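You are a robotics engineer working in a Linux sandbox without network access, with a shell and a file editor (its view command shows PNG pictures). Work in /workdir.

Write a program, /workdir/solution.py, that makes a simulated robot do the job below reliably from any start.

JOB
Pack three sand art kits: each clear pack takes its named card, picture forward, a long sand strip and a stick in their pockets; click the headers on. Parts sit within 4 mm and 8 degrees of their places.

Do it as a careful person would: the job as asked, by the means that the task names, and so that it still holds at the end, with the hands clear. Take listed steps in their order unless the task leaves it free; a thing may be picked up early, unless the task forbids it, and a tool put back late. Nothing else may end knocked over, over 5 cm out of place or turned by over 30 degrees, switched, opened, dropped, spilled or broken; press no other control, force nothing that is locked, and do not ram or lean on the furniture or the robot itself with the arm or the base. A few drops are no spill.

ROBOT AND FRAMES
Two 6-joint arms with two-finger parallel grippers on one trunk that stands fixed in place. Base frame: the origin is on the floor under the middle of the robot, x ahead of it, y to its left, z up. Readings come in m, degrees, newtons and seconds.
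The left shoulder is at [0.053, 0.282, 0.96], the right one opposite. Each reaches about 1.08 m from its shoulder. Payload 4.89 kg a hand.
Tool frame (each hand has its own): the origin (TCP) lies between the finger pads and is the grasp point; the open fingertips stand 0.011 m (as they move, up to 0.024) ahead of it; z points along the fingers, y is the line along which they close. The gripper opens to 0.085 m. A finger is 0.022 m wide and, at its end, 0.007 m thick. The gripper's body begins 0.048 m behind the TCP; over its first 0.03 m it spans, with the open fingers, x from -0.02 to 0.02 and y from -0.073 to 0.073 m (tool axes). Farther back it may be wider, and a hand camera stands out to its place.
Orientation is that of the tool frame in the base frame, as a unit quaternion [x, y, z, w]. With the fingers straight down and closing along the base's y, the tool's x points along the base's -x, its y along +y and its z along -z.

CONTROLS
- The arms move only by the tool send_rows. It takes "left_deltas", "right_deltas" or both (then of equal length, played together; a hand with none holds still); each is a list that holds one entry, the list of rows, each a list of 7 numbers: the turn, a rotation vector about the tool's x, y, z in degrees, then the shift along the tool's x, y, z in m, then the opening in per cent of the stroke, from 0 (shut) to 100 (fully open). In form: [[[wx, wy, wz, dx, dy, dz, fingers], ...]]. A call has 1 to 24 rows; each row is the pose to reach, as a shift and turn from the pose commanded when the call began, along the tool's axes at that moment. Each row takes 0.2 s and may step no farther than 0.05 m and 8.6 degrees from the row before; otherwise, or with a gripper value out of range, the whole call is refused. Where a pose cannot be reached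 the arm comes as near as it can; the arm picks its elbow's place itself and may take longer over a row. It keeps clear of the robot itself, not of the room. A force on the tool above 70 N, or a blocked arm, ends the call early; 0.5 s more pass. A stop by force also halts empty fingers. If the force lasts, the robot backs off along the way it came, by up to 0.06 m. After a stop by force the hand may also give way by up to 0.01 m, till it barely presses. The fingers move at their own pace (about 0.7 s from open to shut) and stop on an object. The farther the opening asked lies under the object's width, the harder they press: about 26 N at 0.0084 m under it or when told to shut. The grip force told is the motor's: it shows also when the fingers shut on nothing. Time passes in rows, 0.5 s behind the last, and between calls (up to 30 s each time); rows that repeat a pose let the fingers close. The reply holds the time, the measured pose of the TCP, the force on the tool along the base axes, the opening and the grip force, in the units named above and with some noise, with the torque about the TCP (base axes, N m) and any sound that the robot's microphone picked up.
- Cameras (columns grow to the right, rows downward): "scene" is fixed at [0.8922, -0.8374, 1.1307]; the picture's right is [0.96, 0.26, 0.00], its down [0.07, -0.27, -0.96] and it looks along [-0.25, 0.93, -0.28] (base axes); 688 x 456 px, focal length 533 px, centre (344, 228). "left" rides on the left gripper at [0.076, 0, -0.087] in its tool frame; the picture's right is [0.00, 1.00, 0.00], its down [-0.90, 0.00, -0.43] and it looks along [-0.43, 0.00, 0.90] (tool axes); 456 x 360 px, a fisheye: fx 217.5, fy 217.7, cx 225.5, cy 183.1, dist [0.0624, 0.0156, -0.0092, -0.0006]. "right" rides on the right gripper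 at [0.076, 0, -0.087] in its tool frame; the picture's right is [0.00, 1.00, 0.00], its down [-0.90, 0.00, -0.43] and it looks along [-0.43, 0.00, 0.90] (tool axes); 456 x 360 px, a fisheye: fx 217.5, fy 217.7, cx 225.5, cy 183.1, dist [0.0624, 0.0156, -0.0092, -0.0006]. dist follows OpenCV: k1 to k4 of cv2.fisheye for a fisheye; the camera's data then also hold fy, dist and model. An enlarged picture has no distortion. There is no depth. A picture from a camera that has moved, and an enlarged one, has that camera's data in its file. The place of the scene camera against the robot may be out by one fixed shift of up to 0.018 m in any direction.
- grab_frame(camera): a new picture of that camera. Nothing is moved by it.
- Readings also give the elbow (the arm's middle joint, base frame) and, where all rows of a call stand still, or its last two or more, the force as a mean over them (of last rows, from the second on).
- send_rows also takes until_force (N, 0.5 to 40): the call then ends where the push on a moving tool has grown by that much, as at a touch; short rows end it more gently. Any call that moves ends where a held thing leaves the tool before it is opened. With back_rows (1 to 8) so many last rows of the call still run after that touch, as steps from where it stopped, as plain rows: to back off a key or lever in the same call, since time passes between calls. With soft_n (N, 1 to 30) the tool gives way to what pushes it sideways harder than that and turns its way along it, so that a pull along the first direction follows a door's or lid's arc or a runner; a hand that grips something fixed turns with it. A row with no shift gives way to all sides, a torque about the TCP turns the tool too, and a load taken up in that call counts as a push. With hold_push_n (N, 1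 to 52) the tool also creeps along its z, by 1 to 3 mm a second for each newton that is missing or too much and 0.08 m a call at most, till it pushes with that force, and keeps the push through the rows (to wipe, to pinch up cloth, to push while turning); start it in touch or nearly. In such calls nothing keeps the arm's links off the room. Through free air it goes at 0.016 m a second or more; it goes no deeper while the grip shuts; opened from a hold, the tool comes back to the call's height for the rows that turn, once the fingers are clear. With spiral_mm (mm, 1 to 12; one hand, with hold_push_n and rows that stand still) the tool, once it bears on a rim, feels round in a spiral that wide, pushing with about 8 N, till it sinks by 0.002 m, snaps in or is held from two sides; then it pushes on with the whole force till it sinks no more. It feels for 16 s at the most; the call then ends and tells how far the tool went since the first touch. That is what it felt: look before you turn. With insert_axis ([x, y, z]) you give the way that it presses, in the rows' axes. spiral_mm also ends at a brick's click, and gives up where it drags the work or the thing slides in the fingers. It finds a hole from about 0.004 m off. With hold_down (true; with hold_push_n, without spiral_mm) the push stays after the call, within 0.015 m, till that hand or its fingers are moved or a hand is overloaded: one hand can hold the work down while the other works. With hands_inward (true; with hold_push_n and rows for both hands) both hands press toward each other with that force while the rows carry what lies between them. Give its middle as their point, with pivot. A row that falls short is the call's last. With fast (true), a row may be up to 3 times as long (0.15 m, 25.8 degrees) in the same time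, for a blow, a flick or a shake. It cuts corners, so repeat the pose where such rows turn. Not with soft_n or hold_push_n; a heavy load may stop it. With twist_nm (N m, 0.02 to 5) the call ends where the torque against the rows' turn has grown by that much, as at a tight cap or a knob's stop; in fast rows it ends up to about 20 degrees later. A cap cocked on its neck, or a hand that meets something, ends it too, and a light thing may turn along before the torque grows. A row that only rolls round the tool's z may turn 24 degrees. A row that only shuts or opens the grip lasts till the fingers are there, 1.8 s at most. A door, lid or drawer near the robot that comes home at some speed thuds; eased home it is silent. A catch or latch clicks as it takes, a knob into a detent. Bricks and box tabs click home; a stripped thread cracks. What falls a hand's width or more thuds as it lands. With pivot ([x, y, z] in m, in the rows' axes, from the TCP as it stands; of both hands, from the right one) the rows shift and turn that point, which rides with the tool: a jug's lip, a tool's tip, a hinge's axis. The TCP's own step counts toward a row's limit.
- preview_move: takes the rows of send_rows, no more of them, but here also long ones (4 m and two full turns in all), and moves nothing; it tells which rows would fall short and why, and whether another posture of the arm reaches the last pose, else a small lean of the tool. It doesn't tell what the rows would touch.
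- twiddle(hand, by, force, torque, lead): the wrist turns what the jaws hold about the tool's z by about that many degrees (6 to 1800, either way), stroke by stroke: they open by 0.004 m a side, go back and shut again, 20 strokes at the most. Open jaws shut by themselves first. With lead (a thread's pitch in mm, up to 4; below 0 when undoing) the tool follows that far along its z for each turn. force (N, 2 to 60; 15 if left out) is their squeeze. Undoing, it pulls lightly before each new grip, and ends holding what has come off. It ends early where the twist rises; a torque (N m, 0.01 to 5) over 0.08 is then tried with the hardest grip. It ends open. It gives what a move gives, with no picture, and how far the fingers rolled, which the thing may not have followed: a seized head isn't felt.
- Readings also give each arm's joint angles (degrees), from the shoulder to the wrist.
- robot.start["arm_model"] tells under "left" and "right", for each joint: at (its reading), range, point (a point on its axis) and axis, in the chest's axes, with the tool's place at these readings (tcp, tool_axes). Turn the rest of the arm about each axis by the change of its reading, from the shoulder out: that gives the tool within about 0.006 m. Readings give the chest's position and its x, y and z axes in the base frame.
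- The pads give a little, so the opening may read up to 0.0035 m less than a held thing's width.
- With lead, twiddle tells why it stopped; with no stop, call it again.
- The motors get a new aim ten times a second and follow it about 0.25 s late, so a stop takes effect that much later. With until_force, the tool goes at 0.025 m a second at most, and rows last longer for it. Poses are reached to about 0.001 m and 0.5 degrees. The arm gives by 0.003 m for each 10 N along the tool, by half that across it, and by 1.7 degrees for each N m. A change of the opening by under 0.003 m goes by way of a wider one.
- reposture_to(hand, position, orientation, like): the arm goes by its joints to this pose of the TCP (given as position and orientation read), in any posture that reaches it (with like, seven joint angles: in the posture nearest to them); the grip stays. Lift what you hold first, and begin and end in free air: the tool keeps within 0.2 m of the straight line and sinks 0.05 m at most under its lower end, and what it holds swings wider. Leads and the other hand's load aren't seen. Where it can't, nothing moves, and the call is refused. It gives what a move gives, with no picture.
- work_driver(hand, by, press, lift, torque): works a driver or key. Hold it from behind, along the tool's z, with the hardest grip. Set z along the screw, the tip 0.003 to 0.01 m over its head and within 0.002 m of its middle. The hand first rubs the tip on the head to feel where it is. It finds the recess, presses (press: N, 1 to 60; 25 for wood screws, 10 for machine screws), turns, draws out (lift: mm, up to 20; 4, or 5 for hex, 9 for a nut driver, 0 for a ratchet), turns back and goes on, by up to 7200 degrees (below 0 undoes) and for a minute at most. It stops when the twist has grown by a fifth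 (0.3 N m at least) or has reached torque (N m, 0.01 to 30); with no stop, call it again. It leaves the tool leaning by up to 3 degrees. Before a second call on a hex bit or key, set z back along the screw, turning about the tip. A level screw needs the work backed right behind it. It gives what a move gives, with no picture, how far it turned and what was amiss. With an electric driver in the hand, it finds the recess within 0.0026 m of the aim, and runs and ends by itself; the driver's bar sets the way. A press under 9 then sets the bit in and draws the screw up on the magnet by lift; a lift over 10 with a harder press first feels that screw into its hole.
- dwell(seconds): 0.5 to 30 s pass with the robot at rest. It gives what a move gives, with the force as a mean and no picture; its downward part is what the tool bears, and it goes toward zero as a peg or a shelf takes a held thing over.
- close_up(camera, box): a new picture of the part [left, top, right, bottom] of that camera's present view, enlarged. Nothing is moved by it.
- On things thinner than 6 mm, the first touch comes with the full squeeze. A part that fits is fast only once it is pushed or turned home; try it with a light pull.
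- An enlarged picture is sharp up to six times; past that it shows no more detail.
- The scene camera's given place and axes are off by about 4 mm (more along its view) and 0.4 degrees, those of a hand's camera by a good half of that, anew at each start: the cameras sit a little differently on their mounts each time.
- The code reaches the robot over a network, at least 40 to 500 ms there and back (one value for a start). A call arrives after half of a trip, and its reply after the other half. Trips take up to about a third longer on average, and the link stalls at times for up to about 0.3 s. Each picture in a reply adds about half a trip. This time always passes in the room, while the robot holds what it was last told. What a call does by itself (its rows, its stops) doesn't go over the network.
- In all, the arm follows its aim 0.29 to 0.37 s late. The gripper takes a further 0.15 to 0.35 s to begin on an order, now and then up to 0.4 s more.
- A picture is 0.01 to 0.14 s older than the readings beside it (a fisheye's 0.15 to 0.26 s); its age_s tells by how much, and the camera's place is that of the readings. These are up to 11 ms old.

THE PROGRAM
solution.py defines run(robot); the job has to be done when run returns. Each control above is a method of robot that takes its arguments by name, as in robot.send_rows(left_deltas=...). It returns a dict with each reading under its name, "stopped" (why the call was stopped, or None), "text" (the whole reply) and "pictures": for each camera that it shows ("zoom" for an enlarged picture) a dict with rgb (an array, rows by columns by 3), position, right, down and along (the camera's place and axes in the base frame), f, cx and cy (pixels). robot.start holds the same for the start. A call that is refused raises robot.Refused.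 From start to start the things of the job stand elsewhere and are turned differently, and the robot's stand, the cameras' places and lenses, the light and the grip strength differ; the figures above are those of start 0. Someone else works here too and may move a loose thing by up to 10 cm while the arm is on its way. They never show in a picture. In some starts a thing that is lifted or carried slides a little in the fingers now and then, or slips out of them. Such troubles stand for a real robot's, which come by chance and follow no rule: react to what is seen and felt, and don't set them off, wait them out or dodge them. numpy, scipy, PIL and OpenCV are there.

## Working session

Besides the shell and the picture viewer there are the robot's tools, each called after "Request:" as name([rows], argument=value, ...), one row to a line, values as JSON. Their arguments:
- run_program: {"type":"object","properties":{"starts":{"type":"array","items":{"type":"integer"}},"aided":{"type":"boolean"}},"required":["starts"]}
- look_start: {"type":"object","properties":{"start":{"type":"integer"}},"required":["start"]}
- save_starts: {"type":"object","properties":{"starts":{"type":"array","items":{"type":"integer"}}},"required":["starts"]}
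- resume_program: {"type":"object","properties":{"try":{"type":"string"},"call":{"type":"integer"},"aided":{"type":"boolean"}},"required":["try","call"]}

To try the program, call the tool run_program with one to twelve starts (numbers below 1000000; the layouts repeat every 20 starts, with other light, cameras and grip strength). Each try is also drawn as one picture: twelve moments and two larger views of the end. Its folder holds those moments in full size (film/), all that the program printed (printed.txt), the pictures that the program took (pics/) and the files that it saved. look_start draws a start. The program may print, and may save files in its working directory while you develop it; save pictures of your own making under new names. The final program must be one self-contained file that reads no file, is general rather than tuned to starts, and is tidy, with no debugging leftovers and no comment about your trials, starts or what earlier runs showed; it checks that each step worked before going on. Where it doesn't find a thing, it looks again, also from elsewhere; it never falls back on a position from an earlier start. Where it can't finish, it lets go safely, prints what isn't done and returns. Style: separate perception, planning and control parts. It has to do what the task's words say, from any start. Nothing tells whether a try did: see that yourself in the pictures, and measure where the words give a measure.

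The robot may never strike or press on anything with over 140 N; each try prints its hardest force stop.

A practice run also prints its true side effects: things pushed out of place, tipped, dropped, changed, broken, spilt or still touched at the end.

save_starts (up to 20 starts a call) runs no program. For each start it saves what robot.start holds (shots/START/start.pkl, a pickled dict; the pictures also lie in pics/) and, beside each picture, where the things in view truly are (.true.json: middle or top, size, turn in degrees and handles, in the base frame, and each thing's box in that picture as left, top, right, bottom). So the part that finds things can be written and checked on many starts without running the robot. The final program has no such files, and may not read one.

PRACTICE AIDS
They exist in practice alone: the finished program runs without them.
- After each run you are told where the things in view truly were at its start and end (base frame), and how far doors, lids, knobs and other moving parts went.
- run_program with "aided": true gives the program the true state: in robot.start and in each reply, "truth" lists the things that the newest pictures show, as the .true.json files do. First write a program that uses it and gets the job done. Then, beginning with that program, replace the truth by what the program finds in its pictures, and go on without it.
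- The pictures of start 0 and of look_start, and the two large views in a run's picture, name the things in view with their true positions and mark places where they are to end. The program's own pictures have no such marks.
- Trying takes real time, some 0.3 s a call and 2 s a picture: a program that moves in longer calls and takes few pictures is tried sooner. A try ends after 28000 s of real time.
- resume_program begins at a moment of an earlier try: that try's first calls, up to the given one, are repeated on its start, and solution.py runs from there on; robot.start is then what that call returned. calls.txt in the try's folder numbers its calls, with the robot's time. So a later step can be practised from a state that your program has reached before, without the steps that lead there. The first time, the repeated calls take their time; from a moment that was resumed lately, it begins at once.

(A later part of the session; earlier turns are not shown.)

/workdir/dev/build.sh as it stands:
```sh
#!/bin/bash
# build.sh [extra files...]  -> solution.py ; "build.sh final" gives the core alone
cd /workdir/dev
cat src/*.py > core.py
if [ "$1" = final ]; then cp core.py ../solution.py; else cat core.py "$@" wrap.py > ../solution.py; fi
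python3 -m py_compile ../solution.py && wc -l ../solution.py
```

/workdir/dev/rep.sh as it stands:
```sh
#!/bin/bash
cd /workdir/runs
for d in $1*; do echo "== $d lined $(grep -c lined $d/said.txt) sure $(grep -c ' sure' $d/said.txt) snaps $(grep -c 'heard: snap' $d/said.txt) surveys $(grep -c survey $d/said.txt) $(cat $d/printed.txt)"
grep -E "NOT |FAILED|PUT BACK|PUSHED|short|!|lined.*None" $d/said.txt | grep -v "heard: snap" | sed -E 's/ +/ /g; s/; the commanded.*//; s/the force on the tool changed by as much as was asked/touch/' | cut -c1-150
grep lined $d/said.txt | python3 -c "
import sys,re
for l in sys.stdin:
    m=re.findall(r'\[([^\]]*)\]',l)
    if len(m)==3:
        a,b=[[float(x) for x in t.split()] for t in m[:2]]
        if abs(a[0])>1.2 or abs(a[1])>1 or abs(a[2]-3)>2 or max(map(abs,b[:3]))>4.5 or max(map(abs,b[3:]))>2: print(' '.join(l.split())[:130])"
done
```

```bash
cd /workdir/dev; cp -r src src_v8; ./build.sh spy.py; cat wrap.py; df -h /workdir | tail -1
```

```text
1923 ../solution.py


# ---------------------------------------------------------------- development wrapper
import pickle, time, traceback
DEVLOG = []
def plain(o, seen={}):
    if isinstance(o, View):
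        if not hasattr(o, '_png'):
            o._png = cv2.imencode('.png', o.picture['rgb'])[1].tobytes()
        pic = {k: v for k, v in o.picture.items() if k != 'rgb'}
        ok = o.picture['rgb'].reshape(-1, 3).astype(float).sum(0)
        return {'_': 'View', 'png': o._png, 'pic': pic, 'tool': plain(o.tool), 'camera': plain(o.camera), 'balance': o.rgb.reshape(-1, 3).astype(float).sum(0) / ok}
    if isinstance(o, Pose): return {'_': 'Pose', 'p': o.p, 'R': o.R}
    if type(o).__name__ == 'Kind': return {'_': 'Kind', 'name': o.name}
    if isinstance(o, tuple) and hasattr(o, '_fields'): return tuple(plain(x) for x in o)
    if isinstance(o, (list, tuple)): return type(o)(plain(x) for x in o)
    if isinstance(o, dict): return {k: plain(v) for k, v in o.items()}
    if hasattr(o, '__dataclass_fields__'): return {'_': 'data', 'cls': type(o).__name__, 'f': {k: plain(getattr(o, k)) for k in o.__dataclass_fields__}}
    if callable(o): return None
    return o
def note(name, *args, out=None):
    DEVLOG.append((name, plain(args), plain(out)))
def _spy(name):
    f = globals()[name]
    def g(*a, **k):
        args = plain(a)
        out = f(*a, **k)
        DEVLOG.append((name, args, plain(out)))
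        return out
    globals()[name] = g
for _n in SPY:
    if _n in globals(): _spy(_n)
_run = run
def run(robot):
    try:
        _run(robot)
    except Exception:
        print(traceback.format_exc()[-1500:])
    finally:
        pickle.dump(DEVLOG, open('log.pkl', 'wb'))
/dev/vda        252G  5.4G   76G   7% /
```

Request:
run_program(starts=[120,121,122,123,124,125,126,127,128,129,130,131])

```text
start 120: the program ran to its end; ended at 569 s after 322 calls; force stops 0; side effects: none; picture: runs/047_start120/film.png
truly, at the start (base frame, m): fish card middle [0.759, 0.42, 0.824], turned -90.0 degrees; car card middle [0.815, 0.342, 0.824], turned -90.0 degrees; deer card middle [0.703, 0.498, 0.824], turned -90.0 degrees; long sand strip middle [0.702, -0.095, 0.798], turned -90.0 degrees; long bamboo stick middle [0.704, -0.139, 0.809], turned -90.0 degrees; long sand strip middle [0.762, -0.095, 0.798], turned -90.0 degrees; long bamboo stick middle [0.764, -0.139, 0.809], turned -90.0 degrees; long sand strip middle [0.822, -0.095, 0.798], turned -90.0 degrees; long bamboo stick middle [0.824, -0.139, 0.809], turned -90.0 degrees; red header middle [0.881, -0.175, 0.781], turned -116.0 degrees; red header middle [0.893, -0.309, 0.781], turned 95.0 degrees; red header middle [0.756, -0.225, 0.781], turned 57.0 degrees; clear triple pack middle [0.756, 0.115, 0.829], turned -90.0 degrees
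truly, at the end (base frame, m): fish card middle [0.76, 0.213, 0.83], turned -90.0 degrees; car card middle [0.76, 0.115, 0.83], turned -90.0 degrees; deer card middle [0.761, 0.018, 0.83], turned -90.0 degrees; long sand strip middle [0.751, 0.23, 0.855], turned -90.0 degrees; long bamboo stick middle [0.752, 0.186, 0.844], turned -81.0 degrees; long sand strip middle [0.751, 0.134, 0.855], turned -92.0 degrees; long bamboo stick middle [0.752, 0.088, 0.844], turned -89.0 degrees; long sand strip middle [0.751, 0.037, 0.855], turned -90.0 degrees; long bamboo stick middle [0.753, -0.009, 0.844], turned -90.0 degrees; red header middle [0.753, 0.115, 0.905], turned -90.0 degrees; red header middle [0.753, 0.018, 0.905], turned 90.0 degrees; red header middle [0.753, 0.212, 0.905], turned 90.0 degrees; clear triple pack middle [0.756, 0.115, 0.829], turned -90.0 degrees; small usb plug middle [0.846, 0.077, 0.763], turned -30.0 degrees

start 121: the program ran to its end; ended at 675 s after 331 calls; force stops 0; side effects: none; picture: runs/047_start121/film.png
truly, at the start (base frame, m): fish card middle [0.709, 0.42, 0.824], turned -90.0 degrees; car card middle [0.765, 0.342, 0.824], turned -90.0 degrees; deer card middle [0.653, 0.498, 0.824], turned -90.0 degrees; long sand strip middle [0.652, -0.095, 0.798], turned -90.0 degrees; long bamboo stick middle [0.654, -0.139, 0.809], turned -90.0 degrees; long sand strip middle [0.712, -0.095, 0.798], turned -90.0 degrees; long bamboo stick middle [0.714, -0.139, 0.809], turned -90.0 degrees; long sand strip middle [0.772, -0.095, 0.798], turned -90.0 degrees; long bamboo stick middle [0.774, -0.139, 0.809], turned -90.0 degrees; red header middle [0.709, -0.244, 0.781], turned -24.0 degrees; red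 header middle [0.803, -0.346, 0.781], turned -48.0 degrees; red header middle [0.833, -0.208, 0.781], turned 83.0 degrees; clear triple pack middle [0.706, 0.115, 0.829], turned -90.0 degrees
truly, at the end (base frame, m): fish card middle [0.71, 0.211, 0.83], turned -90.0 degrees; car card middle [0.71, 0.115, 0.83], turned -90.0 degrees; deer card middle [0.71, 0.018, 0.83], turned -90.0 degrees; long sand strip middle [0.701, 0.23, 0.855], turned -92.0 degrees; long bamboo stick middle [0.702, 0.185, 0.844], turned -90.0 degrees; long sand strip middle [0.701, 0.133, 0.855], turned -90.0 degrees; long bamboo stick middle [0.702, 0.087, 0.844], turned -91.0 degrees; long sand strip middle [0.702, 0.036, 0.855], turned -91.0 degrees; long bamboo stick middle [0.703, -0.009, 0.844], turned -90.0 degrees; red header middle [0.703, 0.211, 0.905], turned -90.0 degrees; red header middle [0.703, 0.114, 0.905], turned -90.0 degrees; red header middle [0.703, 0.017, 0.905], turned 90.0 degrees; clear triple pack middle [0.706, 0.114, 0.829], turned -90.0 degrees; small usb plug middle [0.796, 0.077, 0.763], turned -30.0 degrees

start 122: the program ran to its end; ended at 841 s after 380 calls; force stops 0; side effects: none; picture: runs/047_start122/film.png
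truly, at the start (base frame, m): fish card middle [0.709, 0.32, 0.824], turned -90.0 degrees; car card middle [0.765, 0.242, 0.824], turned -90.0 degrees; deer card middle [0.653, 0.398, 0.824], turned -90.0 degrees; long sand strip middle [0.652, -0.195, 0.798], turned -90.0 degrees; long bamboo stick middle [0.654, -0.239, 0.809], turned -90.0 degrees; long sand strip middle [0.712, -0.195, 0.798], turned -90.0 degrees; long bamboo stick middle [0.714, -0.239, 0.809], turned -90.0 degrees; long sand strip middle [0.772, -0.195, 0.798], turned -90.0 degrees; long bamboo stick middle [0.774, -0.239, 0.809], turned -90.0 degrees; red header middle [0.617, -0.085, 0.781], turned -85.0 degrees; red header middle [0.73, -0.403, 0.781], turned -127.0 degrees; red header middle [0.831, -0.314, 0.781], turned -94.0 degrees; clear triple pack middle [0.706, 0.015, 0.829], turned -90.0 degrees
truly, at the end (base frame, m): fish card middle [0.71, 0.113, 0.83], turned -90.0 degrees; car card middle [0.71, 0.015, 0.83], turned -90.0 degrees; deer card middle [0.711, -0.084, 0.83], turned -90.0 degrees; long sand strip middle [0.701, 0.13, 0.855], turned -93.0 degrees; long bamboo stick middle [0.702, -0.109, 0.844], turned -157.0 degrees; long sand strip middle [0.701, 0.034, 0.855], turned -92.0 degrees; long bamboo stick middle [0.702, 0.084, 0.844], turned -91.0 degrees; long sand strip middle [0.701, -0.064, 0.855], turned -90.0 degrees; long bamboo stick middle [0.702, -0.012, 0.844], turned -90.0 degrees; red header middle [0.703, 0.111, 0.905], turned -90.0 degrees; red header middle [0.703, 0.014, 0.905], turned -90.0 degrees; red header middle [0.703, -0.083, 0.905], turned -90.0 degrees; clear triple pack middle [0.706, 0.014, 0.829], turned -90.0 degrees; small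 usb plug middle [0.796, -0.023, 0.763], turned -30.0 degrees

start 123: the program ran to its end; ended at 1354 s after 597 calls; force stops 0; side effects: none; picture: runs/047_start123/film.png
truly, at the start (base frame, m): fish card middle [0.659, 0.27, 0.824], turned -90.0 degrees; car card middle [0.715, 0.192, 0.824], turned -90.0 degrees; deer card middle [0.603, 0.348, 0.824], turned -90.0 degrees; long sand strip middle [0.602, -0.245, 0.798], turned -90.0 degrees; long bamboo stick middle [0.604, -0.289, 0.809], turned -90.0 degrees; long sand strip middle [0.662, -0.245, 0.798], turned -90.0 degrees; long bamboo stick middle [0.664, -0.289, 0.809], turned -90.0 degrees; long sand strip middle [0.722, -0.245, 0.798], turned -90.0 degrees; long bamboo stick middle [0.724, -0.289, 0.809], turned -90.0 degrees; red header middle [0.796, -0.26, 0.781], turned 87.0 degrees; red header middle [0.653, -0.442, 0.781], turned 102.0 degrees; red header middle [0.781, -0.374, 0.781], turned 91.0 degrees; clear triple pack middle [0.656, -0.035, 0.829], turned -90.0 degrees; green mat middle [0.898, -0.364, 0.761]
truly, at the end (base frame, m): fish card middle [0.66, 0.062, 0.83], turned -90.0 degrees; car card middle [0.66, -0.035, 0.83], turned -90.0 degrees; deer card middle [0.66, -0.132, 0.83], turned -90.0 degrees; long sand strip middle [0.65, 0.081, 0.855], turned -90.0 degrees; long bamboo stick middle [0.651, 0.034, 0.844], turned -90.0 degrees; long sand strip middle [0.651, -0.114, 0.855], turned 90.0 degrees; long bamboo stick middle [0.651, -0.061, 0.844], turned -91.0 degrees; long sand strip middle [0.651, -0.016, 0.855], turned 88.0 degrees; long bamboo stick middle [0.651, -0.158, 0.844], turned -68.0 degrees; red header middle [0.652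, -0.132, 0.905], turned 90.0 degrees; red header middle [0.652, 0.062, 0.905], turned 90.0 degrees; red header middle [0.652, -0.035, 0.905], turned 90.0 degrees; clear triple pack middle [0.656, -0.035, 0.829], turned -90.0 degrees; small usb plug middle [0.746, -0.073, 0.763], turned -30.0 degrees

start 124: the program ran to its end; ended at 787 s after 419 calls; force stops 0; side effects: none; picture: runs/047_start124/film.png
truly, at the start (base frame, m): fish card middle [0.809, 0.32, 0.824], turned -90.0 degrees; car card middle [0.865, 0.242, 0.824], turned -90.0 degrees; deer card middle [0.753, 0.398, 0.824], turned -90.0 degrees; long sand strip middle [0.752, -0.195, 0.798], turned -90.0 degrees; long bamboo stick middle [0.754, -0.239, 0.809], turned -90.0 degrees; long sand strip middle [0.812, -0.195, 0.798], turned -90.0 degrees; long bamboo stick middle [0.814, -0.239, 0.809], turned -90.0 degrees; long sand strip middle [0.872, -0.195, 0.798], turned -90.0 degrees; long bamboo stick middle [0.874, -0.239, 0.809], turned -90.0 degrees; red header middle [0.851, -0.415, 0.781], turned 3.0 degrees; red header middle [0.943, -0.106, 0.781], turned -18.0 degrees; red header middle [0.873, -0.298, 0.781], turned -137.0 degrees; clear triple pack middle [0.806, 0.015, 0.829], turned -90.0 degrees
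truly, at the end (base frame, m): fish card middle [0.809, 0.111, 0.83], turned -90.0 degrees; car card middle [0.81, 0.014, 0.83], turned -91.0 degrees; deer card middle [0.81, -0.083, 0.83], turned -90.0 degrees; long sand strip middle [0.8, -0.063, 0.855], turned -90.0 degrees; long bamboo stick middle [0.802, 0.086, 0.844], turned -69.0 degrees; long sand strip middle [0.801, 0.13, 0.855], turned -87.0 degrees; long bamboo stick middle [0.802, -0.012, 0.844], turned -89.0 degrees; long sand strip middle [0.8, 0.034, 0.855], turned -90.0 degrees; long bamboo stick middle [0.802, -0.11, 0.844], turned -89.0 degrees; red header middle [0.801, 0.112, 0.905], turned 90.0 degrees; red header middle [0.801, -0.082, 0.905], turned 90.0 degrees; red header middle [0.801, 0.015, 0.905], turned -90.0 degrees; clear triple pack middle [0.805, 0.015, 0.829], turned -90.0 degrees; small usb plug middle [0.896, -0.023, 0.763], turned -30.0 degrees

start 125: the program ran to its end; ended at 586 s after 326 calls; force stops 0; side effects: none; picture: runs/047_start125/film.png
truly, at the start (base frame, m): fish card middle [0.809, 0.22, 0.824], turned -90.0 degrees; car card middle [0.865, 0.142, 0.824], turned -90.0 degrees; deer card middle [0.753, 0.298, 0.824], turned -90.0 degrees; long sand strip middle [0.752, -0.295, 0.798], turned -90.0 degrees; long bamboo stick middle [0.754, -0.339, 0.809], turned -90.0 degrees; long sand strip middle [0.812, -0.295, 0.798], turned -90.0 degrees; long bamboo stick middle [0.814, -0.339, 0.809], turned -90.0 degrees; long sand strip middle [0.872, -0.295, 0.798], turned -90.0 degrees; long bamboo stick middle [0.874, -0.339, 0.809], turned -90.0 degrees; red header middle [0.749, -0.472, 0.781], turned 92.0 degrees; red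 header middle [0.952, -0.235, 0.781], turned 11.0 degrees; red header middle [0.934, -0.47, 0.781], turned 87.0 degrees
truly, at the end (base frame, m): fish card middle [0.81, 0.01, 0.83], turned -90.0 degrees; car card middle [0.81, -0.084, 0.83], turned -90.0 degrees; deer card middle [0.81, -0.181, 0.83], turned -90.0 degrees; long sand strip middle [0.801, 0.03, 0.855], turned -90.0 degrees; long bamboo stick middle [0.802, -0.017, 0.844], turned -89.0 degrees; long sand strip middle [0.801, -0.066, 0.855], turned -90.0 degrees; long bamboo stick middle [0.802, -0.113, 0.844], turned -90.0 degrees; long sand strip middle [0.801, -0.164, 0.855], turned -90.0 degrees; long bamboo stick middle [0.802, -0.209, 0.844], turned -90.0 degrees; red header middle [0.803, 0.011, 0.905], turned 90.0 degrees; red header middle [0.803, -0.086, 0.905], turned 90.0 degrees; red header middle [0.803, -0.183, 0.905], turned 90.0 degrees; clear triple pack middle [0.806, -0.086, 0.829], turned -90.0 degrees; small usb plug middle [0.896, -0.123, 0.763], turned -30.0 degrees
truly, parts that move: yellow tray right inner wall turns from 90 (shut) to 0 (open) degrees: 0 at the start, 0 to 0 on the way, 0 at the end

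start 126: the program ran to its end; ended at 645 s after 344 calls; force stops 0; side effects: none; picture: runs/047_start126/film.png
truly, at the start (base frame, m): fish card middle [0.709, 0.42, 0.824], turned -90.0 degrees; car card middle [0.765, 0.342, 0.824], turned -90.0 degrees; deer card middle [0.653, 0.498, 0.824], turned -90.0 degrees; long sand strip middle [0.652, -0.095, 0.798], turned -90.0 degrees; long bamboo stick middle [0.654, -0.139, 0.809], turned -90.0 degrees; long sand strip middle [0.712, -0.095, 0.798], turned -90.0 degrees; long bamboo stick middle [0.714, -0.139, 0.809], turned -90.0 degrees; long sand strip middle [0.772, -0.095, 0.798], turned -90.0 degrees; long bamboo stick middle [0.774, -0.139, 0.809], turned -90.0 degrees; red header middle [0.642, -0.257, 0.781], turned 102.0 degrees; red header middle [0.734, -0.213, 0.781], turned 17.0 degrees; red header middle [0.841, -0.259, 0.781], turned -88.0 degrees; clear triple pack middle [0.706, 0.115, 0.829], turned -90.0 degrees
truly, at the end (base frame, m): fish card middle [0.71, 0.213, 0.83], turned -90.0 degrees; car card middle [0.71, 0.115, 0.83], turned -90.0 degrees; deer card middle [0.71, 0.018, 0.83], turned -91.0 degrees; long sand strip middle [0.701, 0.23, 0.855], turned -90.0 degrees; long bamboo stick middle [0.703, 0.186, 0.844], turned -91.0 degrees; long sand strip middle [0.701, 0.134, 0.855], turned -90.0 degrees; long bamboo stick middle [0.702, 0.088, 0.844], turned -90.0 degrees; long sand strip middle [0.701, 0.037, 0.855], turned -91.0 degrees; long bamboo stick middle [0.702, -0.008, 0.844], turned -90.0 degrees; red header middle [0.703, 0.212, 0.905], turned 90.0 degrees; red header middle [0.703, 0.115, 0.905], turned 90.0 degrees; red header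 middle [0.703, 0.018, 0.905], turned -90.0 degrees; clear triple pack middle [0.706, 0.115, 0.829], turned -90.0 degrees; small usb plug middle [0.796, 0.077, 0.763], turned -30.0 degrees

start 127: the program ran to its end; ended at 632 s after 315 calls; force stops 0; side effects: none; picture: runs/047_start127/film.png
truly, at the start (base frame, m): fish card middle [0.809, 0.37, 0.824], turned -90.0 degrees; car card middle [0.865, 0.292, 0.824], turned -90.0 degrees; deer card middle [0.753, 0.448, 0.824], turned -90.0 degrees; long sand strip middle [0.752, -0.145, 0.798], turned -90.0 degrees; long bamboo stick middle [0.754, -0.189, 0.809], turned -90.0 degrees; long sand strip middle [0.812, -0.145, 0.798], turned -90.0 degrees; long bamboo stick middle [0.814, -0.189, 0.809], turned -90.0 degrees; long sand strip middle [0.872, -0.145, 0.798], turned -90.0 degrees; long bamboo stick middle [0.874, -0.189, 0.809], turned -90.0 degrees; red header middle [0.727, -0.031, 0.781], turned 120.0 degrees; red header middle [0.803, -0.428, 0.781], turned -66.0 degrees; red header middle [0.909, -0.305, 0.781], turned 120.0 degrees
truly, at the end (base frame, m): fish card middle [0.809, 0.162, 0.83], turned -90.0 degrees; car card middle [0.809, 0.065, 0.83], turned -90.0 degrees; deer card middle [0.81, -0.032, 0.83], turned -90.0 degrees; long sand strip middle [0.801, 0.181, 0.855], turned -89.0 degrees; long bamboo stick middle [0.801, 0.135, 0.844], turned -90.0 degrees; long sand strip middle [0.8, 0.084, 0.855], turned -91.0 degrees; long bamboo stick middle [0.801, 0.038, 0.844], turned -91.0 degrees; long sand strip middle [0.8, -0.013, 0.855], turned -90.0 degrees; long bamboo stick middle [0.801, -0.059, 0.844], turned -90.0 degrees; red header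 middle [0.802, 0.162, 0.905], turned -90.0 degrees; red header middle [0.802, 0.065, 0.905], turned -90.0 degrees; red header middle [0.802, -0.032, 0.905], turned -90.0 degrees; clear triple pack middle [0.805, 0.065, 0.829], turned -90.0 degrees; small usb plug middle [0.896, 0.027, 0.763], turned -30.0 degrees

start 128: the program ran to its end; ended at 716 s after 330 calls; force stops 0; side effects: none; picture: runs/047_start128/film.png
truly, at the start (base frame, m): fish card middle [0.759, 0.32, 0.824], turned -90.0 degrees; car card middle [0.815, 0.242, 0.824], turned -90.0 degrees; deer card middle [0.703, 0.398, 0.824], turned -90.0 degrees; long sand strip middle [0.702, -0.195, 0.798], turned -90.0 degrees; long bamboo stick middle [0.704, -0.239, 0.809], turned -90.0 degrees; long sand strip middle [0.762, -0.195, 0.798], turned -90.0 degrees; long bamboo stick middle [0.764, -0.239, 0.809], turned -90.0 degrees; long sand strip middle [0.822, -0.195, 0.798], turned -90.0 degrees; long bamboo stick middle [0.824, -0.239, 0.809], turned -90.0 degrees; red header middle [0.726, -0.321, 0.781], turned 11.0 degrees; red header middle [0.728, -0.448, 0.781], turned 137.0 degrees; red header middle [0.883, -0.391, 0.781], turned -119.0 degrees; clear triple pack middle [0.756, 0.015, 0.829], turned -90.0 degrees
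truly, at the end (base frame, m): fish card middle [0.76, 0.112, 0.83], turned -90.0 degrees; car card middle [0.761, 0.016, 0.83], turned -89.0 degrees; deer card middle [0.76, -0.082, 0.83], turned -90.0 degrees; long sand strip middle [0.751, 0.131, 0.855], turned -90.0 degrees; long bamboo stick middle [0.751, -0.109, 0.844], turned -89.0 degrees; long sand strip middle [0.75, 0.033, 0.855], turned -90.0 degrees; long bamboo stick middle [0.751, 0.086, 0.844], turned -89.0 degrees; long sand strip middle [0.75, -0.065, 0.855], turned -90.0 degrees; long bamboo stick middle [0.751, -0.011, 0.844], turned -90.0 degrees; red header middle [0.752, 0.112, 0.905], turned 90.0 degrees; red header middle [0.752, 0.015, 0.905], turned 90.0 degrees; red header middle [0.752, -0.082, 0.905], turned -90.0 degrees; clear triple pack middle [0.755, 0.015, 0.829], turned -90.0 degrees

start 129: the program ran to its end; ended at 804 s after 404 calls; force stops 0; side effects: none; picture: runs/047_start129/film.png
truly, at the start (base frame, m): fish card middle [0.659, 0.27, 0.824], turned -90.0 degrees; car card middle [0.715, 0.192, 0.824], turned -90.0 degrees; deer card middle [0.603, 0.348, 0.824], turned -90.0 degrees; long sand strip middle [0.602, -0.245, 0.798], turned -90.0 degrees; long bamboo stick middle [0.604, -0.289, 0.809], turned -90.0 degrees; long sand strip middle [0.662, -0.245, 0.798], turned -90.0 degrees; long bamboo stick middle [0.664, -0.289, 0.809], turned -90.0 degrees; long sand strip middle [0.722, -0.245, 0.798], turned -90.0 degrees; long bamboo stick middle [0.724, -0.289, 0.809], turned -90.0 degrees; red header middle [0.778, -0.204, 0.781], turned 122.0 degrees; red header middle [0.649, -0.437, 0.781], turned -53.0 degrees; red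 header middle [0.785, -0.453, 0.781], turned 88.0 degrees; clear triple pack middle [0.656, -0.035, 0.829], turned -90.0 degrees; small usb plug middle [0.746, -0.073, 0.763], turned -30.0 degrees
truly, at the end (base frame, m): fish card middle [0.659, 0.062, 0.83], turned -90.0 degrees; car card middle [0.659, -0.034, 0.83], turned -90.0 degrees; deer card middle [0.66, -0.132, 0.83], turned -90.0 degrees; long sand strip middle [0.65, 0.081, 0.855], turned -90.0 degrees; long bamboo stick middle [0.651, 0.034, 0.844], turned -90.0 degrees; long sand strip middle [0.65, -0.014, 0.855], turned -90.0 degrees; long bamboo stick middle [0.651, -0.061, 0.844], turned -90.0 degrees; long sand strip middle [0.65, -0.113, 0.855], turned -91.0 degrees; long bamboo stick middle [0.652, -0.159, 0.844], turned -89.0 degrees; red header middle [0.651, -0.035, 0.905], turned 90.0 degrees; red header middle [0.651, 0.062, 0.905], turned -90.0 degrees; red header middle [0.651, -0.132, 0.905], turned 90.0 degrees; clear triple pack middle [0.655, -0.035, 0.829], turned -90.0 degrees; small usb plug middle [0.746, -0.073, 0.763], turned -30.0 degrees

start 130: the program ran to its end; ended at 718 s after 363 calls; force stops 0; side effects: none; picture: runs/047_start130/film.png
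truly, at the start (base frame, m): fish card middle [0.709, 0.37, 0.824], turned -90.0 degrees; car card middle [0.765, 0.292, 0.824], turned -90.0 degrees; deer card middle [0.653, 0.448, 0.824], turned -90.0 degrees; long sand strip middle [0.652, -0.145, 0.798], turned -90.0 degrees; long bamboo stick middle [0.654, -0.189, 0.809], turned -90.0 degrees; long sand strip middle [0.712, -0.145, 0.798], turned -90.0 degrees; long bamboo stick middle [0.714, -0.189, 0.809], turned -90.0 degrees; long sand strip middle [0.772, -0.145, 0.798], turned -90.0 degrees; long bamboo stick middle [0.774, -0.189, 0.809], turned -90.0 degrees; red header middle [0.725, -0.325, 0.781], turned 55.0 degrees; red header middle [0.828, -0.218, 0.781], turned 76.0 degrees; red header middle [0.825, -0.06, 0.781], turned -4.0 degrees; clear triple pack middle [0.706, 0.065, 0.829], turned -90.0 degrees; small usb plug middle [0.796, 0.027, 0.763], turned -30.0 degrees
truly, at the end (base frame, m): fish card middle [0.709, 0.161, 0.83], turned -90.0 degrees; car card middle [0.71, 0.064, 0.83], turned -90.0 degrees; deer card middle [0.71, -0.033, 0.83], turned -90.0 degrees; long sand strip middle [0.7, 0.183, 0.855], turned -90.0 degrees; long bamboo stick middle [0.702, 0.134, 0.844], turned -92.0 degrees; long sand strip middle [0.7, 0.084, 0.855], turned -88.0 degrees; long bamboo stick middle [0.701, 0.037, 0.844], turned -89.0 degrees; long sand strip middle [0.7, -0.013, 0.855], turned -92.0 degrees; long bamboo stick middle [0.701, -0.06, 0.844], turned -91.0 degrees; red header middle [0.701, 0.162, 0.905], turned 90.0 degrees; red header middle [0.701, 0.065, 0.905], turned 90.0 degrees; red header middle [0.701, -0.032, 0.905], turned 90.0 degrees; clear triple pack middle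 [0.705, 0.065, 0.829], turned -90.0 degrees; small usb plug middle [0.796, 0.027, 0.763], turned -30.0 degrees

start 131: the program ran to its end; ended at 594 s after 331 calls; force stops 0; side effects: none; picture: runs/047_start131/film.png
truly, at the start (base frame, m): fish card middle [0.709, 0.32, 0.824], turned -90.0 degrees; car card middle [0.765, 0.242, 0.824], turned -90.0 degrees; deer card middle [0.653, 0.398, 0.824], turned -90.0 degrees; long sand strip middle [0.652, -0.195, 0.798], turned -90.0 degrees; long bamboo stick middle [0.654, -0.239, 0.809], turned -90.0 degrees; long sand strip middle [0.712, -0.195, 0.798], turned -90.0 degrees; long bamboo stick middle [0.714, -0.239, 0.809], turned -90.0 degrees; long sand strip middle [0.772, -0.195, 0.798], turned -90.0 degrees; long bamboo stick middle [0.774, -0.239, 0.809], turned -90.0 degrees; red header middle [0.682, -0.311, 0.781], turned -154.0 degrees; red header middle [0.645, -0.104, 0.781], turned -88.0 degrees; red header middle [0.846, -0.121, 0.781], turned -80.0 degrees; clear triple pack middle [0.706, 0.015, 0.829], turned -90.0 degrees
truly, at the end (base frame, m): fish card middle [0.71, 0.112, 0.83], turned -90.0 degrees; car card middle [0.71, 0.015, 0.83], turned -90.0 degrees; deer card middle [0.71, -0.082, 0.83], turned -91.0 degrees; long sand strip middle [0.701, 0.131, 0.855], turned -91.0 degrees; long bamboo stick middle [0.702, 0.084, 0.844], turned -99.0 degrees; long sand strip middle [0.7, 0.033, 0.855], turned -90.0 degrees; long bamboo stick middle [0.701, -0.012, 0.844], turned -90.0 degrees; long sand strip middle [0.7, -0.064, 0.855], turned -91.0 degrees; long bamboo stick middle [0.702, -0.109, 0.844], turned -90.0 degrees; red header middle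 [0.702, 0.111, 0.905], turned -90.0 degrees; red header middle [0.702, -0.083, 0.905], turned -90.0 degrees; red header middle [0.702, 0.014, 0.905], turned -90.0 degrees; clear triple pack middle [0.705, 0.014, 0.829], turned -90.0 degrees; small usb plug middle [0.796, -0.023, 0.763], turned -30.0 degrees
```

```bash
cd /workdir; dev/rep.sh 047; ls runs/047_start120 runs/047_start120/film
```

```text
== 047_start120 lined 12 sure 12 snaps 3 surveys 4 
== 047_start121 lined 12 sure 12 snaps 3 surveys 4 
== 047_start122 lined 12 sure 12 snaps 3 surveys 8 
313 ! right [ 772.5 -196.8 886.4] 0.1 stopped in row 7 (right hand): the held thing left the tool
313 short right [ 772.5 -196.8 886.4 179.9 4.9 -89.8] [ 772.3 -197.7 886.8 -180. 4.9 -89.9]
317 NOT HELD right 6 [ 772.5 -196.8 886.4] 0.1
417 ! right [ 670.8 81.1 1010.1] 0.0 heard: thud | stopped in row 7 (right hand): the held thing left the tool
417 short right [ 670.8 81.1 1010.1 175.2 4.4 -90.5] [ 671. 83.4 1009.9 175. 5. -90.3]
421 NOT HELD right 3 [ 670.8 81.1 1010.2] 0.0
631 ! left [630.7 41. 786.4] 11.5 stopped in row 15 (left hand): touch
== 047_start123 lined 12 sure 12 snaps 3 surveys 21 
286 ! right [621. -16.4 989.8] 0.1 heard: thud | stopped in row 6 (right hand): the held thing left the tool
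286 short right [621. -16.4 989.8 175. 4.9 -90.1] [621.6 -17.9 989.9 175. 5. -90.3]
290 NOT HELD right 6 [621. -16.4 989.8] 0.1
316 ! right [ 721.8 -247.7 886.4] 0.0 stopped in row 7 (right hand): the held thing left the tool
316 short right [ 721.8 -247.7 886.4 180. 4.9 -90.4] [ 721.8 -247.1 886.2 -180. 4.9 -90.5]
320 NOT HELD right 6 [ 721.8 -247.7 886.3] 0.0
354 ! right [620.7 -18.2 990.4] 0.0 heard: thud | stopped in row 6 (right hand): the held thing left the tool
354 short right [620.7 -18.2 990.4 175. 4.6 -90.2] [621.6 -17.9 989.9 175. 5. -90.3]
357 NOT HELD right 6 [620.7 -18.3 990.4] 0.0
434 ! right [ 587.4 -132.6 784.6] 34.7 stopped in row 20 (right hand): touch
933 ! right [ 629.1 -123.1 810.9] 0.2 stopped in row 19 (right hand): touch
1004 ! right [ 623. -101.4 811. ] 0.0 stopped in row 19 (right hand): touch
1087 ! right [ 601.7 -112. 786.3] 0.1 stopped in row 16 (right hand): touch
1161 ! right [606.7 -97. 783.6] 0.0 stopped in row 19 (right hand): touch
1240 ! right [560.9 -89.4 783.1] 34.9 stopped in row 22 (right hand): touch
186 lined (0, 0) [ 0.1 0.1 2.3 -0.2 -0.1 -0. ] slid [-0.1 0.9 -5.4 -0. -0.1 -0. ] pack [-3.5 0.2]
1340 lined (0, 0) [-0.3 -0. 2.4 0.1 0. 0. ] slid [ 0.2 0.2 -4.8 -0.5 -0. -0.3] pack [-3.5 -0.1]
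== 047_start124 lined 13 sure 12 snaps 3 surveys 8 
152 ! left [ 804.9 -74.3 1013. ] 1.0 stopped in row 5 (left hand): touch
205 ! right [767.2 121.3 991. ] 0.2 heard: thud
209 NOT HELD right 6 [767.2 121.3 990.9] 0.2
687 FETCH FAILED
726 lined (0, 0) [-0.2 0.2 2.6 -0.1 0.2 -0.1] slid [ -0. 1.4 -15.3 -0.1 0. 0. ] pack [-5.5 0.1]
== 047_start125 lined 12 sure 12 snaps 3 surveys 4 
422 short left [ 685.3 -185.2 911. 179.8 64.4 179.5] [ 690.6 -182.4 915. -180. 64.5 179.8]
== 047_start126 lined 12 sure 12 snaps 3 surveys 4 
== 047_start127 lined 12 sure 12 snaps 3 surveys 4 
== 047_start128 lined 12 sure 12 snaps 3 surveys 5 
== 047_start129 lined 12 sure 12 snaps 3 surveys 5 
633 ! right [ 649.5 -440.6 961.7] 0.0 heard: thud
638 NOT HELD right 3 [ 649.5 -440.5 961.6] 0.0
== 047_start130 lined 12 sure 12 snaps 3 surveys 4 
73 lined (0, 0) [ 0.1 0.3 3.1 -0.3 0. 0.2] slid [-0.7 0. -4.9 0.4 0.1 0. ] pack [-2.2 0.1]
== 047_start131 lined 12 sure 12 snaps 3 surveys 4 
runs/047_start120:
calls.txt
film
film.png
log.pkl
pics
printed.txt
said.txt
solution.py

runs/047_start120/film:
00_0s.png
01_26s.png
02_53s.png
03_84s.png
04_108s.png
05_137s.png
06_178s.png
07_225s.png
08_282s.png
09_371s.png
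10_461s.png
11_569s.png
```

View /workdir/runs/047_start123/film.png

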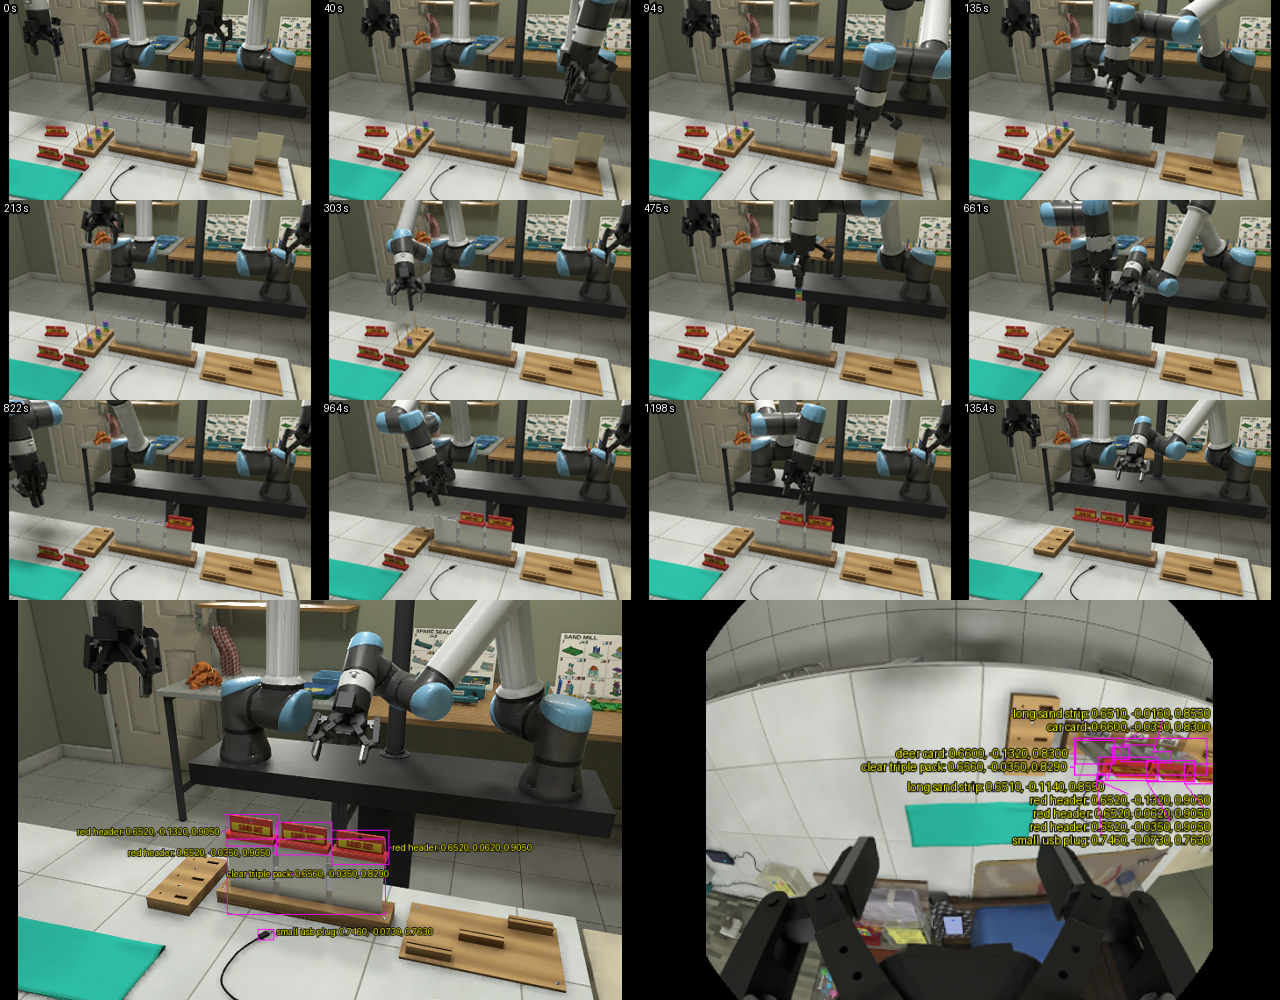

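```bash
cd /workdir; sed -E 's/ +/ /g' runs/047_start123/said.txt | awk '$1>=280' | grep -v -E "sink|lined|grip |choose" | cut -c1-150 | head -120
```

```text
286 ! right [621. -16.4 989.8] 0.1 heard: thud | stopped in row 6 (right hand): the held thing left the tool; the commanded pose is now the measured o
286 short right [621. -16.4 989.8 175. 4.9 -90.1] [621.6 -17.9 989.9 175. 5. -90.3]
290 NOT HELD right 6 [621. -16.4 989.8] 0.1
290 AFTER DROP strip 1 [-36, -122, 203]
303 survey strip 0 {0: [722.0, -245.0, -0.0]}
314 take right True off [-0.1 0.3 -0.3] 5.7 [ 0.2 -0.4 0. ]
316 ! right [ 721.8 -247.7 886.4] 0.0 stopped in row 7 (right hand): the held thing left the tool; the commanded pose is now the measured one
316 short right [ 721.8 -247.7 886.4 180. 4.9 -90.4] [ 721.8 -247.1 886.2 -180. 4.9 -90.5]
320 NOT HELD right 6 [ 721.8 -247.7 886.3] 0.0
320 AFTER DROP strip 1 [64, -213, 50]
334 survey strip 0 {0: [722.0, -245.0, -1.0]}
345 take right True off [0.1 0.2 0.4] 5.5 [-0.1 0.1 0. ]
354 ! right [620.7 -18.2 990.4] 0.0 heard: thud | stopped in row 6 (right hand): the held thing left the tool; the commanded pose is now the measured 
354 short right [620.7 -18.2 990.4 175. 4.6 -90.2] [621.6 -17.9 989.9 175. 5. -90.3]
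357 NOT HELD right 6 [620.7 -18.3 990.4] 0.0
357 AFTER DROP strip 1 [-35, -124, 203]
362 survey strip 0 {}
365 survey strip 1 {}
369 survey strip 0 {}
372 survey strip 1 {}
376 survey header 0 {0: [781.0, -375.0, 1.0], 1: [652.0, -442.0, 12.0], 2: [795.0, -260.0, -3.0]}
395 strays strip [-60, -150, -27] 85 3 [[-76, -105, -24]]
420 strays strip [-76, -105, -24] 30 3 [[-74, -106, -24]]
420 SEARCH strip [-73, -105, -25] [-115.6 90. 0. ]
420 PINCH PLAN right 15 23 [ 586.9 -132.3 784.6 -180. 10. -115.6]
434 ! right [ 587.4 -132.6 784.6] 34.7 stopped in row 20 (right hand): the force on the tool changed by as much as was asked; the commanded pose now l
438 take right True off [-0. -0.7 -0.8] 21.6 [-0.2 -1.1 4.8]
461 take left True off [-0.5 0.3 -0.6] 5.9 [-0.7 -1.2 2.6]
470 HAND OVER True
499 sure strip 1
507 survey header 0 {0: [781.0, -375.0, 1.0], 1: [795.0, -260.0, -3.0], 2: [652.0, -442.0, 12.0]}
526 strays strip [-60, -150, -27] 85 3 []
548 strays strip [-60, 0, -27] 85 3 [[-41, -54, -9]]
569 strays strip [-41, -54, -9] 30 3 [[-38, -55, -10]]
569 SEARCH strip [-39, -52, -11] [87.4 90. 90. ]
569 PINCH PLAN None None None None
569 NO SLIDE
588 survey stick 0 {0: [722.0, -287.0, 0.0], 1: [602.0, -287.0, 0.0], 2: [662.0, -287.0, 0.0]}
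599 take right True off [0. 0.1 0.9] 3.4 [-0.5 -0.7 0.4]
630 sure stick 0
644 take right True off [-0.2 0.2 0.3] 3.0 [-0.2 -0.3 -0.1]
672 sure stick 1
686 take right True off [-0.7 0.4 -0.4] 3.1 [0.3 0.8 0.5]
716 sure stick 2
725 survey strip 0 {}
728 survey strip 2 {}
730 survey header 0 {0: [652.0, -442.0, 12.0], 1: [781.0, -375.0, 1.0], 2: [795.0, -260.0, -3.0]}
748 strays strip [-60, 0, -27] 85 3 [[-40, -54, -11]]
769 strays strip [-40, -54, -11] 30 3 [[-38, -54, -10]]
769 SEARCH strip [-39, -54, -11] [86.7 90. 90. ]
769 PINCH PLAN None None None None
769 NO SLIDE
787 take right True off [-0.1 0.4 -0.9] 3.8 [-0.7 -0.3 -0.7]
810 ! right [651.5 60.3 927.8] 3.8 heard: snap | stopped in row 10 (right hand): the force on the tool changed by as much as was asked; the commanded 
814 sure header 0
830 take right True off [ 1. -0.4 0.6] 3.9 [-0.6 0.7 -0.6]
853 ! right [652.1 -38.2 927. ] 3.9 heard: snap
857 sure header 1
866 survey strip 0 {}
870 survey strip 3 {}
874 survey header 0 {0: [795.0, -261.0, -3.0]}
890 strays strip [-60, 0, -27] 85 3 [[-40, -54, -10]]
912 strays strip [-40, -54, -10] 30 3 [[-39, -55, -9]]
912 SEARCH strip [-39, -56, -10] [86.9 90. 90. ]
912 PINCH PLAN None None None None
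933 ! right [ 629.1 -123.1 810.9] 0.2 stopped in row 19 (right hand): the force on the tool changed by as much as was asked; the commanded pose now li
935 WIPE right [-9. 15.6 0. ] [ 620.6 -107.8 808.6] [ 0.1 -2.2 3.6] lean 12
947 survey header 0 {0: [795.0, -261.0, -3.0]}
964 strays strip [-60, 0, -27] 85 3 [[-40, -54, -10]]
985 strays strip [-40, -54, -10] 30 3 [[-38, -54, -9]]
985 SEARCH strip [-39, -54, -10] [ 86.9 90. -90. ]
985 PINCH PLAN None None None None
1004 ! right [ 623. -101.4 811. ] 0.0 stopped in row 19 (right hand): the force on the tool changed by as much as was asked; the commanded pose now li
1009 WIPE right [-46.7 80.4 0. ] [590.1 -21. 788.2] [ 0. -0.5 -0.3] lean 32
1021 survey header 0 {0: [796.0, -260.0, -3.0]}
1038 strays strip [-60, 0, -27] 85 3 [[-52, -55, -25]]
1061 strays strip [-52, -55, -25] 30 3 [[-50, -53, -24]]
1061 SEARCH strip [-53, -53, -25] [87. 90. 0.]
1061 PINCH PLAN None None None None
1087 ! right [ 601.7 -112. 786.3] 0.1 stopped in row 16 (right hand): the force on the tool changed by as much as was asked; the commanded pose now li
1090 WIPE right [-18. -0. 0.] [ 591.3 -111.4 785.9] [ 4.5 -0.5 13.9] lean 45
1099 survey header 0 {0: [796.0, -261.0, -3.0]}
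1116 strays strip [-60, 0, -27] 85 3 [[-66, -55, -22]]
1139 strays strip [-66, -55, -22] 30 3 [[-66, -54, -24]]
1139 SEARCH strip [-67, -52, -24] [87.3 90. 0. ]
1139 PINCH PLAN None None None None
1161 ! right [606.7 -97. 783.6] 0.0 stopped in row 19 (right hand): the force on the tool changed by as much as was asked; the commanded pose now lies
1165 WIPE right [-28.6 16.4 0. ] [581.1 -81.5 783.4] [ 4.4 -2.9 8.8] lean 22
1174 survey header 0 {0: [795.0, -261.0, -3.0]}
1191 strays strip [-60, 0, -27] 85 3 [[-94, -44, -25]]
1217 strays strip [-94, -44, -25] 30 3 [[-94, -42, -24]]
1217 SEARCH strip [-96, -42, -25] [90.4 90. 0. ]
1217 PINCH PLAN right 3 23 [560.4 -88.8 784.9 180. -0. 90.4]
1240 ! right [560.9 -89.4 783.1] 34.9 stopped in row 22 (right hand): the force on the tool changed by as much as was asked; the commanded pose now li
1244 take right True off [-0.7 0.8 0.7] 21.5 [ 1.9 -0.5 3.8]
1262 take left True off [-0.4 -0.7 -0.9] 5.9 [-2. -4.1 1.3]
1271 HAND OVER True
1300 sure strip 2
1320 take right True off [0. 0.7 0.2] 3.3 [-0.1 0.5 0.8]
1343 ! right [ 651.6 -134.8 933.3] 3.3 heard: snap
1347 sure header 2
```

```bash
cd /workdir; sed -E 's/ +/ /g' runs/047_start124/said.txt | awk '$1>=140' | grep -v -E "sink|grip |choose" | cut -c1-150 | head -60; cat dev/lab.py | head -60
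```

```text
151 lined (0, 0) [ 0.6 0.6 3.4 0. -0.3 -0.1] slid [ 0. -0.6 -0.7 0.2 0.1 0. ] pack [-3.8 0.1]
152 ! left [ 804.9 -74.3 1013. ] 1.0 stopped in row 5 (left hand): the force on the tool changed by as much as was asked; the commanded pose now lies 
160 lined (0, 0) [ 0.1 -0.5 2.9 0. -0.3 0. ] slid [-0. -0.1 0.4 0. 0. 0. ] pack [-4.4 0.1]
171 sure card 2
186 survey strip 0 {0: [872.0, -195.0, 0.0], 1: [752.0, -195.0, 1.0], 2: [812.0, -195.0, 0.0]}
197 take right True off [-1.1 0.5 1.6] 5.8 [-0.9 0.6 -0.3]
205 ! right [767.2 121.3 991. ] 0.2 heard: thud
209 NOT HELD right 6 [767.2 121.3 990.9] 0.2
209 AFTER DROP strip 0 [-39, -34, 202]
220 survey strip 0 {0: [872.0, -195.0, 0.0], 1: [813.0, -195.0, 1.0]}
231 take right True off [ 1.6 -0.9 0.8] 5.7 [-2.8 -0.3 0.6]
248 lined (0, 0) [-0.3 0.6 2.9 -0.1 0.2 0.1] slid [0.2 1.8 2.3 0.4 0. 0. ] pack [-5.1 0.1]
256 sure strip 0
268 take right True off [ 0.1 -1.4 -1.6] 5.9 [-0.7 0.6 -0.2]
291 lined (0, 0) [ 0.6 0.7 2.8 0.4 -0.1 -0.3] slid [ 0.3 0.4 -2.3 0.1 0. -0. ] pack [-5.2 0.1]
299 sure strip 1
316 survey strip 0 {0: [762.0, 141.0, -0.0]}
320 survey strip 1 {}
324 survey header 0 {0: [874.0, -297.0, -47.0], 1: [851.0, -415.0, -87.0], 2: [945.0, -104.0, 72.0]}
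342 strays strip [-60, 0, -27] 85 3 []
365 strays strip [-60, -150, -27] 85 3 []
388 strays strip [-60, 150, -27] 85 3 [[-46, 125, 5]]
410 strays strip [-46, 125, 5] 30 3 [[-47, 123, 5]]
410 SEARCH strip [-46, 124, 10] [ 57.4 3. -56.4]
415 PINCH PLAN left 48 23 [ 741.1 139.1 796.6 -175.3 58.3 -174.9]
429 take left True off [-0.4 0. 5.8] 21.4 [-0.4 -0.2 0. ]
448 take right True off [ 0.4 2.5 -1.5] 6.1 [-2.1 5.6 4.1]
458 HAND OVER True
474 lined (0, 0) [ 0.5 0.1 2.7 -0.2 -0.3 0.1] slid [ 0.1 -0.6 -1.9 -0.7 0. 0. ] pack [-4.9 0. ]
483 sure strip 2
501 survey stick 0 {0: [872.0, -237.0, -0.0], 1: [812.0, -237.0, -0.0], 2: [752.0, -236.0, -0.0]}
512 take right True off [-0.1 0.6 -0.7] 3.2 [-0.1 -0.5 -0.3]
529 lined (0, 0) [ 0.3 0.3 3.8 0.1 -0. -0.1] slid [-0.1 -1. -0.3 0.4 0. -0. ] pack [-5.3 0.1]
539 sure stick 0
552 take right True off [-0.5 -0.7 0. ] 3.3 [-0.6 0.4 0.6]
574 lined (0, 0) [ 0.2 0.5 3.8 -0.2 -0.3 0.2] slid [-0.2 -0.6 -0.2 0.1 0. 0. ] pack [-5.1 0.1]
586 sure stick 1
599 take right True off [0.4 0.2 0.6] 3.2 [-0.5 1. -0.2]
622 lined (0, 0) [-0.4 0.3 3. -0.2 0.1 0.2] slid [-0.1 0.1 0.1 -0.1 0. 0. ] pack [-5.1 -0. ]
632 sure stick 2
649 take right True off [-3. -0.3 0.1] 3.6 [1.2 1. 0. ]
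667 lined (0, 0) [-0.3 0.1 3.8 -0.2 0.3 0.2] slid [-0. -3.1 0.3 -0. 0. -0.1] pack [-4.7 0.1]
670 ! right [801.2 111. 927.9] 3.6 heard: snap
674 sure header 0
687 FETCH FAILED
690 survey header 0 {0: [827.0, -374.0, -46.0], 1: [945.0, -104.0, 72.0]}
702 take right True off [1.3 1.8 0.3] 3.9 [ 0. -0.8 0.5]
726 lined (0, 0) [-0.2 0.2 2.6 -0.1 0.2 -0.1] slid [ -0. 1.4 -15.3 -0.1 0. 0. ] pack [-5.5 0.1]
729 ! right [800.2 11.6 943.5] 3.9 heard: snap
733 sure header 1
750 take right True off [-1.1 2.7 -1.1] 3.5 [-0.6 0. 0.2]
773 lined (0, 0) [-0.6 -0.2 2.6 -0.1 0. 0.1] slid [ 0.1 -1. -0.4 -0.5 -0. -0.1] pack [-5. 0.]
776 ! right [800.5 -87.5 928.1] 3.5 heard: snap
780 sure header 2
import pickle, glob, json, sys, os
exec(''.join(open(f).read() for f in sorted(glob.glob('/workdir/dev/src/*.py'))))
np.set_printoptions(precision=2, suppress=True, linewidth=170)
def unplain(o):
    if isinstance(o, dict) and o.get('_') == 'View':
        pic = dict(o['pic'], rgb=cv2.imdecode(np.frombuffer(o['png'], np.uint8), 1))
        tool = unplain(o['tool'])
        return View(pic, tool, tool.inv() @ unplain(o['camera']), o['balance'])
    if isinstance(o, dict) and o.get('_') == 'Pose': return Pose(o['p'], o['R'])
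    if isinstance(o, dict) and o.get('_') == 'Kind': return globals()[o['name'].upper()]
    if isinstance(o, dict) and o.get('_') == 'data': return globals()[o['cls']](**unplain(o['f']))
    if isinstance(o, (list, tuple)): return type(o)(unplain(x) for x in o)
    if isinstance(o, dict): return {k: unplain(v) for k, v in o.items()}
    return o
def runs(*pats):
    out = []
    for p in pats: out += sorted(glob.glob(f'/workdir/runs/{p}*/log.pkl'))
    return [os.path.dirname(f) for f in out]
def startno(d): return int(d.split('start')[-1])
def load(d, *names):
    return [(n, unplain(a), unplain(o)) for n, a, o in pickle.load(open(d + '/log.pkl', 'rb')) if not names or n in names]
def truth(n):
    T = {}
    for c in ['scene', 'left', 'right']:
        for t in json.load(open(f'/workdir/shots/{n % 20}/pics/000_{c}.true.json'))['things']: T[(t['name'], tuple(t['centre']))] = t
    return list(T.values())
def img(v): return np.ascontiguousarray(np.clip(v.rgb, 0, 255).astype(np.uint8)[:, :, ::-1])
def dots(im, v, P, col=(0, 0, 255), r=0):
    for q in v.project(np.atleast_2d(P)):
        if abs(q).max() < 5000: cv2.circle(im, (int(round(q[0])), int(round(q[1]))), r, col, -1)
    return im
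def show(ims, cols=4, scale=1.0, rot=True, tags=None, out='/workdir/dev/m.png'):
    ims = [img(i) if isinstance(i, View) else i for i in ims]
    ims = [np.ascontiguousarray(i[::-1, ::-1]) if rot else i for i in ims]
    ims = [cv2.resize(i, None, fx=scale, fy=scale, interpolation=cv2.INTER_AREA if scale < 1 else cv2.INTER_CUBIC) for i in ims]
    ims = [cv2.cvtColor(i, cv2.COLOR_GRAY2BGR) if i.ndim == 2 else i for i in ims]
    h = max(i.shape[0] for i in ims); w = max(i.shape[1] for i in ims)
    M = np.zeros((-(-len(ims) // cols) * h, cols * w, 3), np.uint8)
    for k, im in enumerate(ims):
        if tags: cv2.putText(im, str(tags[k]), (3, 13), 0, 0.45, (255, 0, 255), 1)
        y, x = k // cols * h, k % cols * w
        M[y:y + im.shape[0], x:x + im.shape[1]] = im
    cv2.imwrite(out, M)
```

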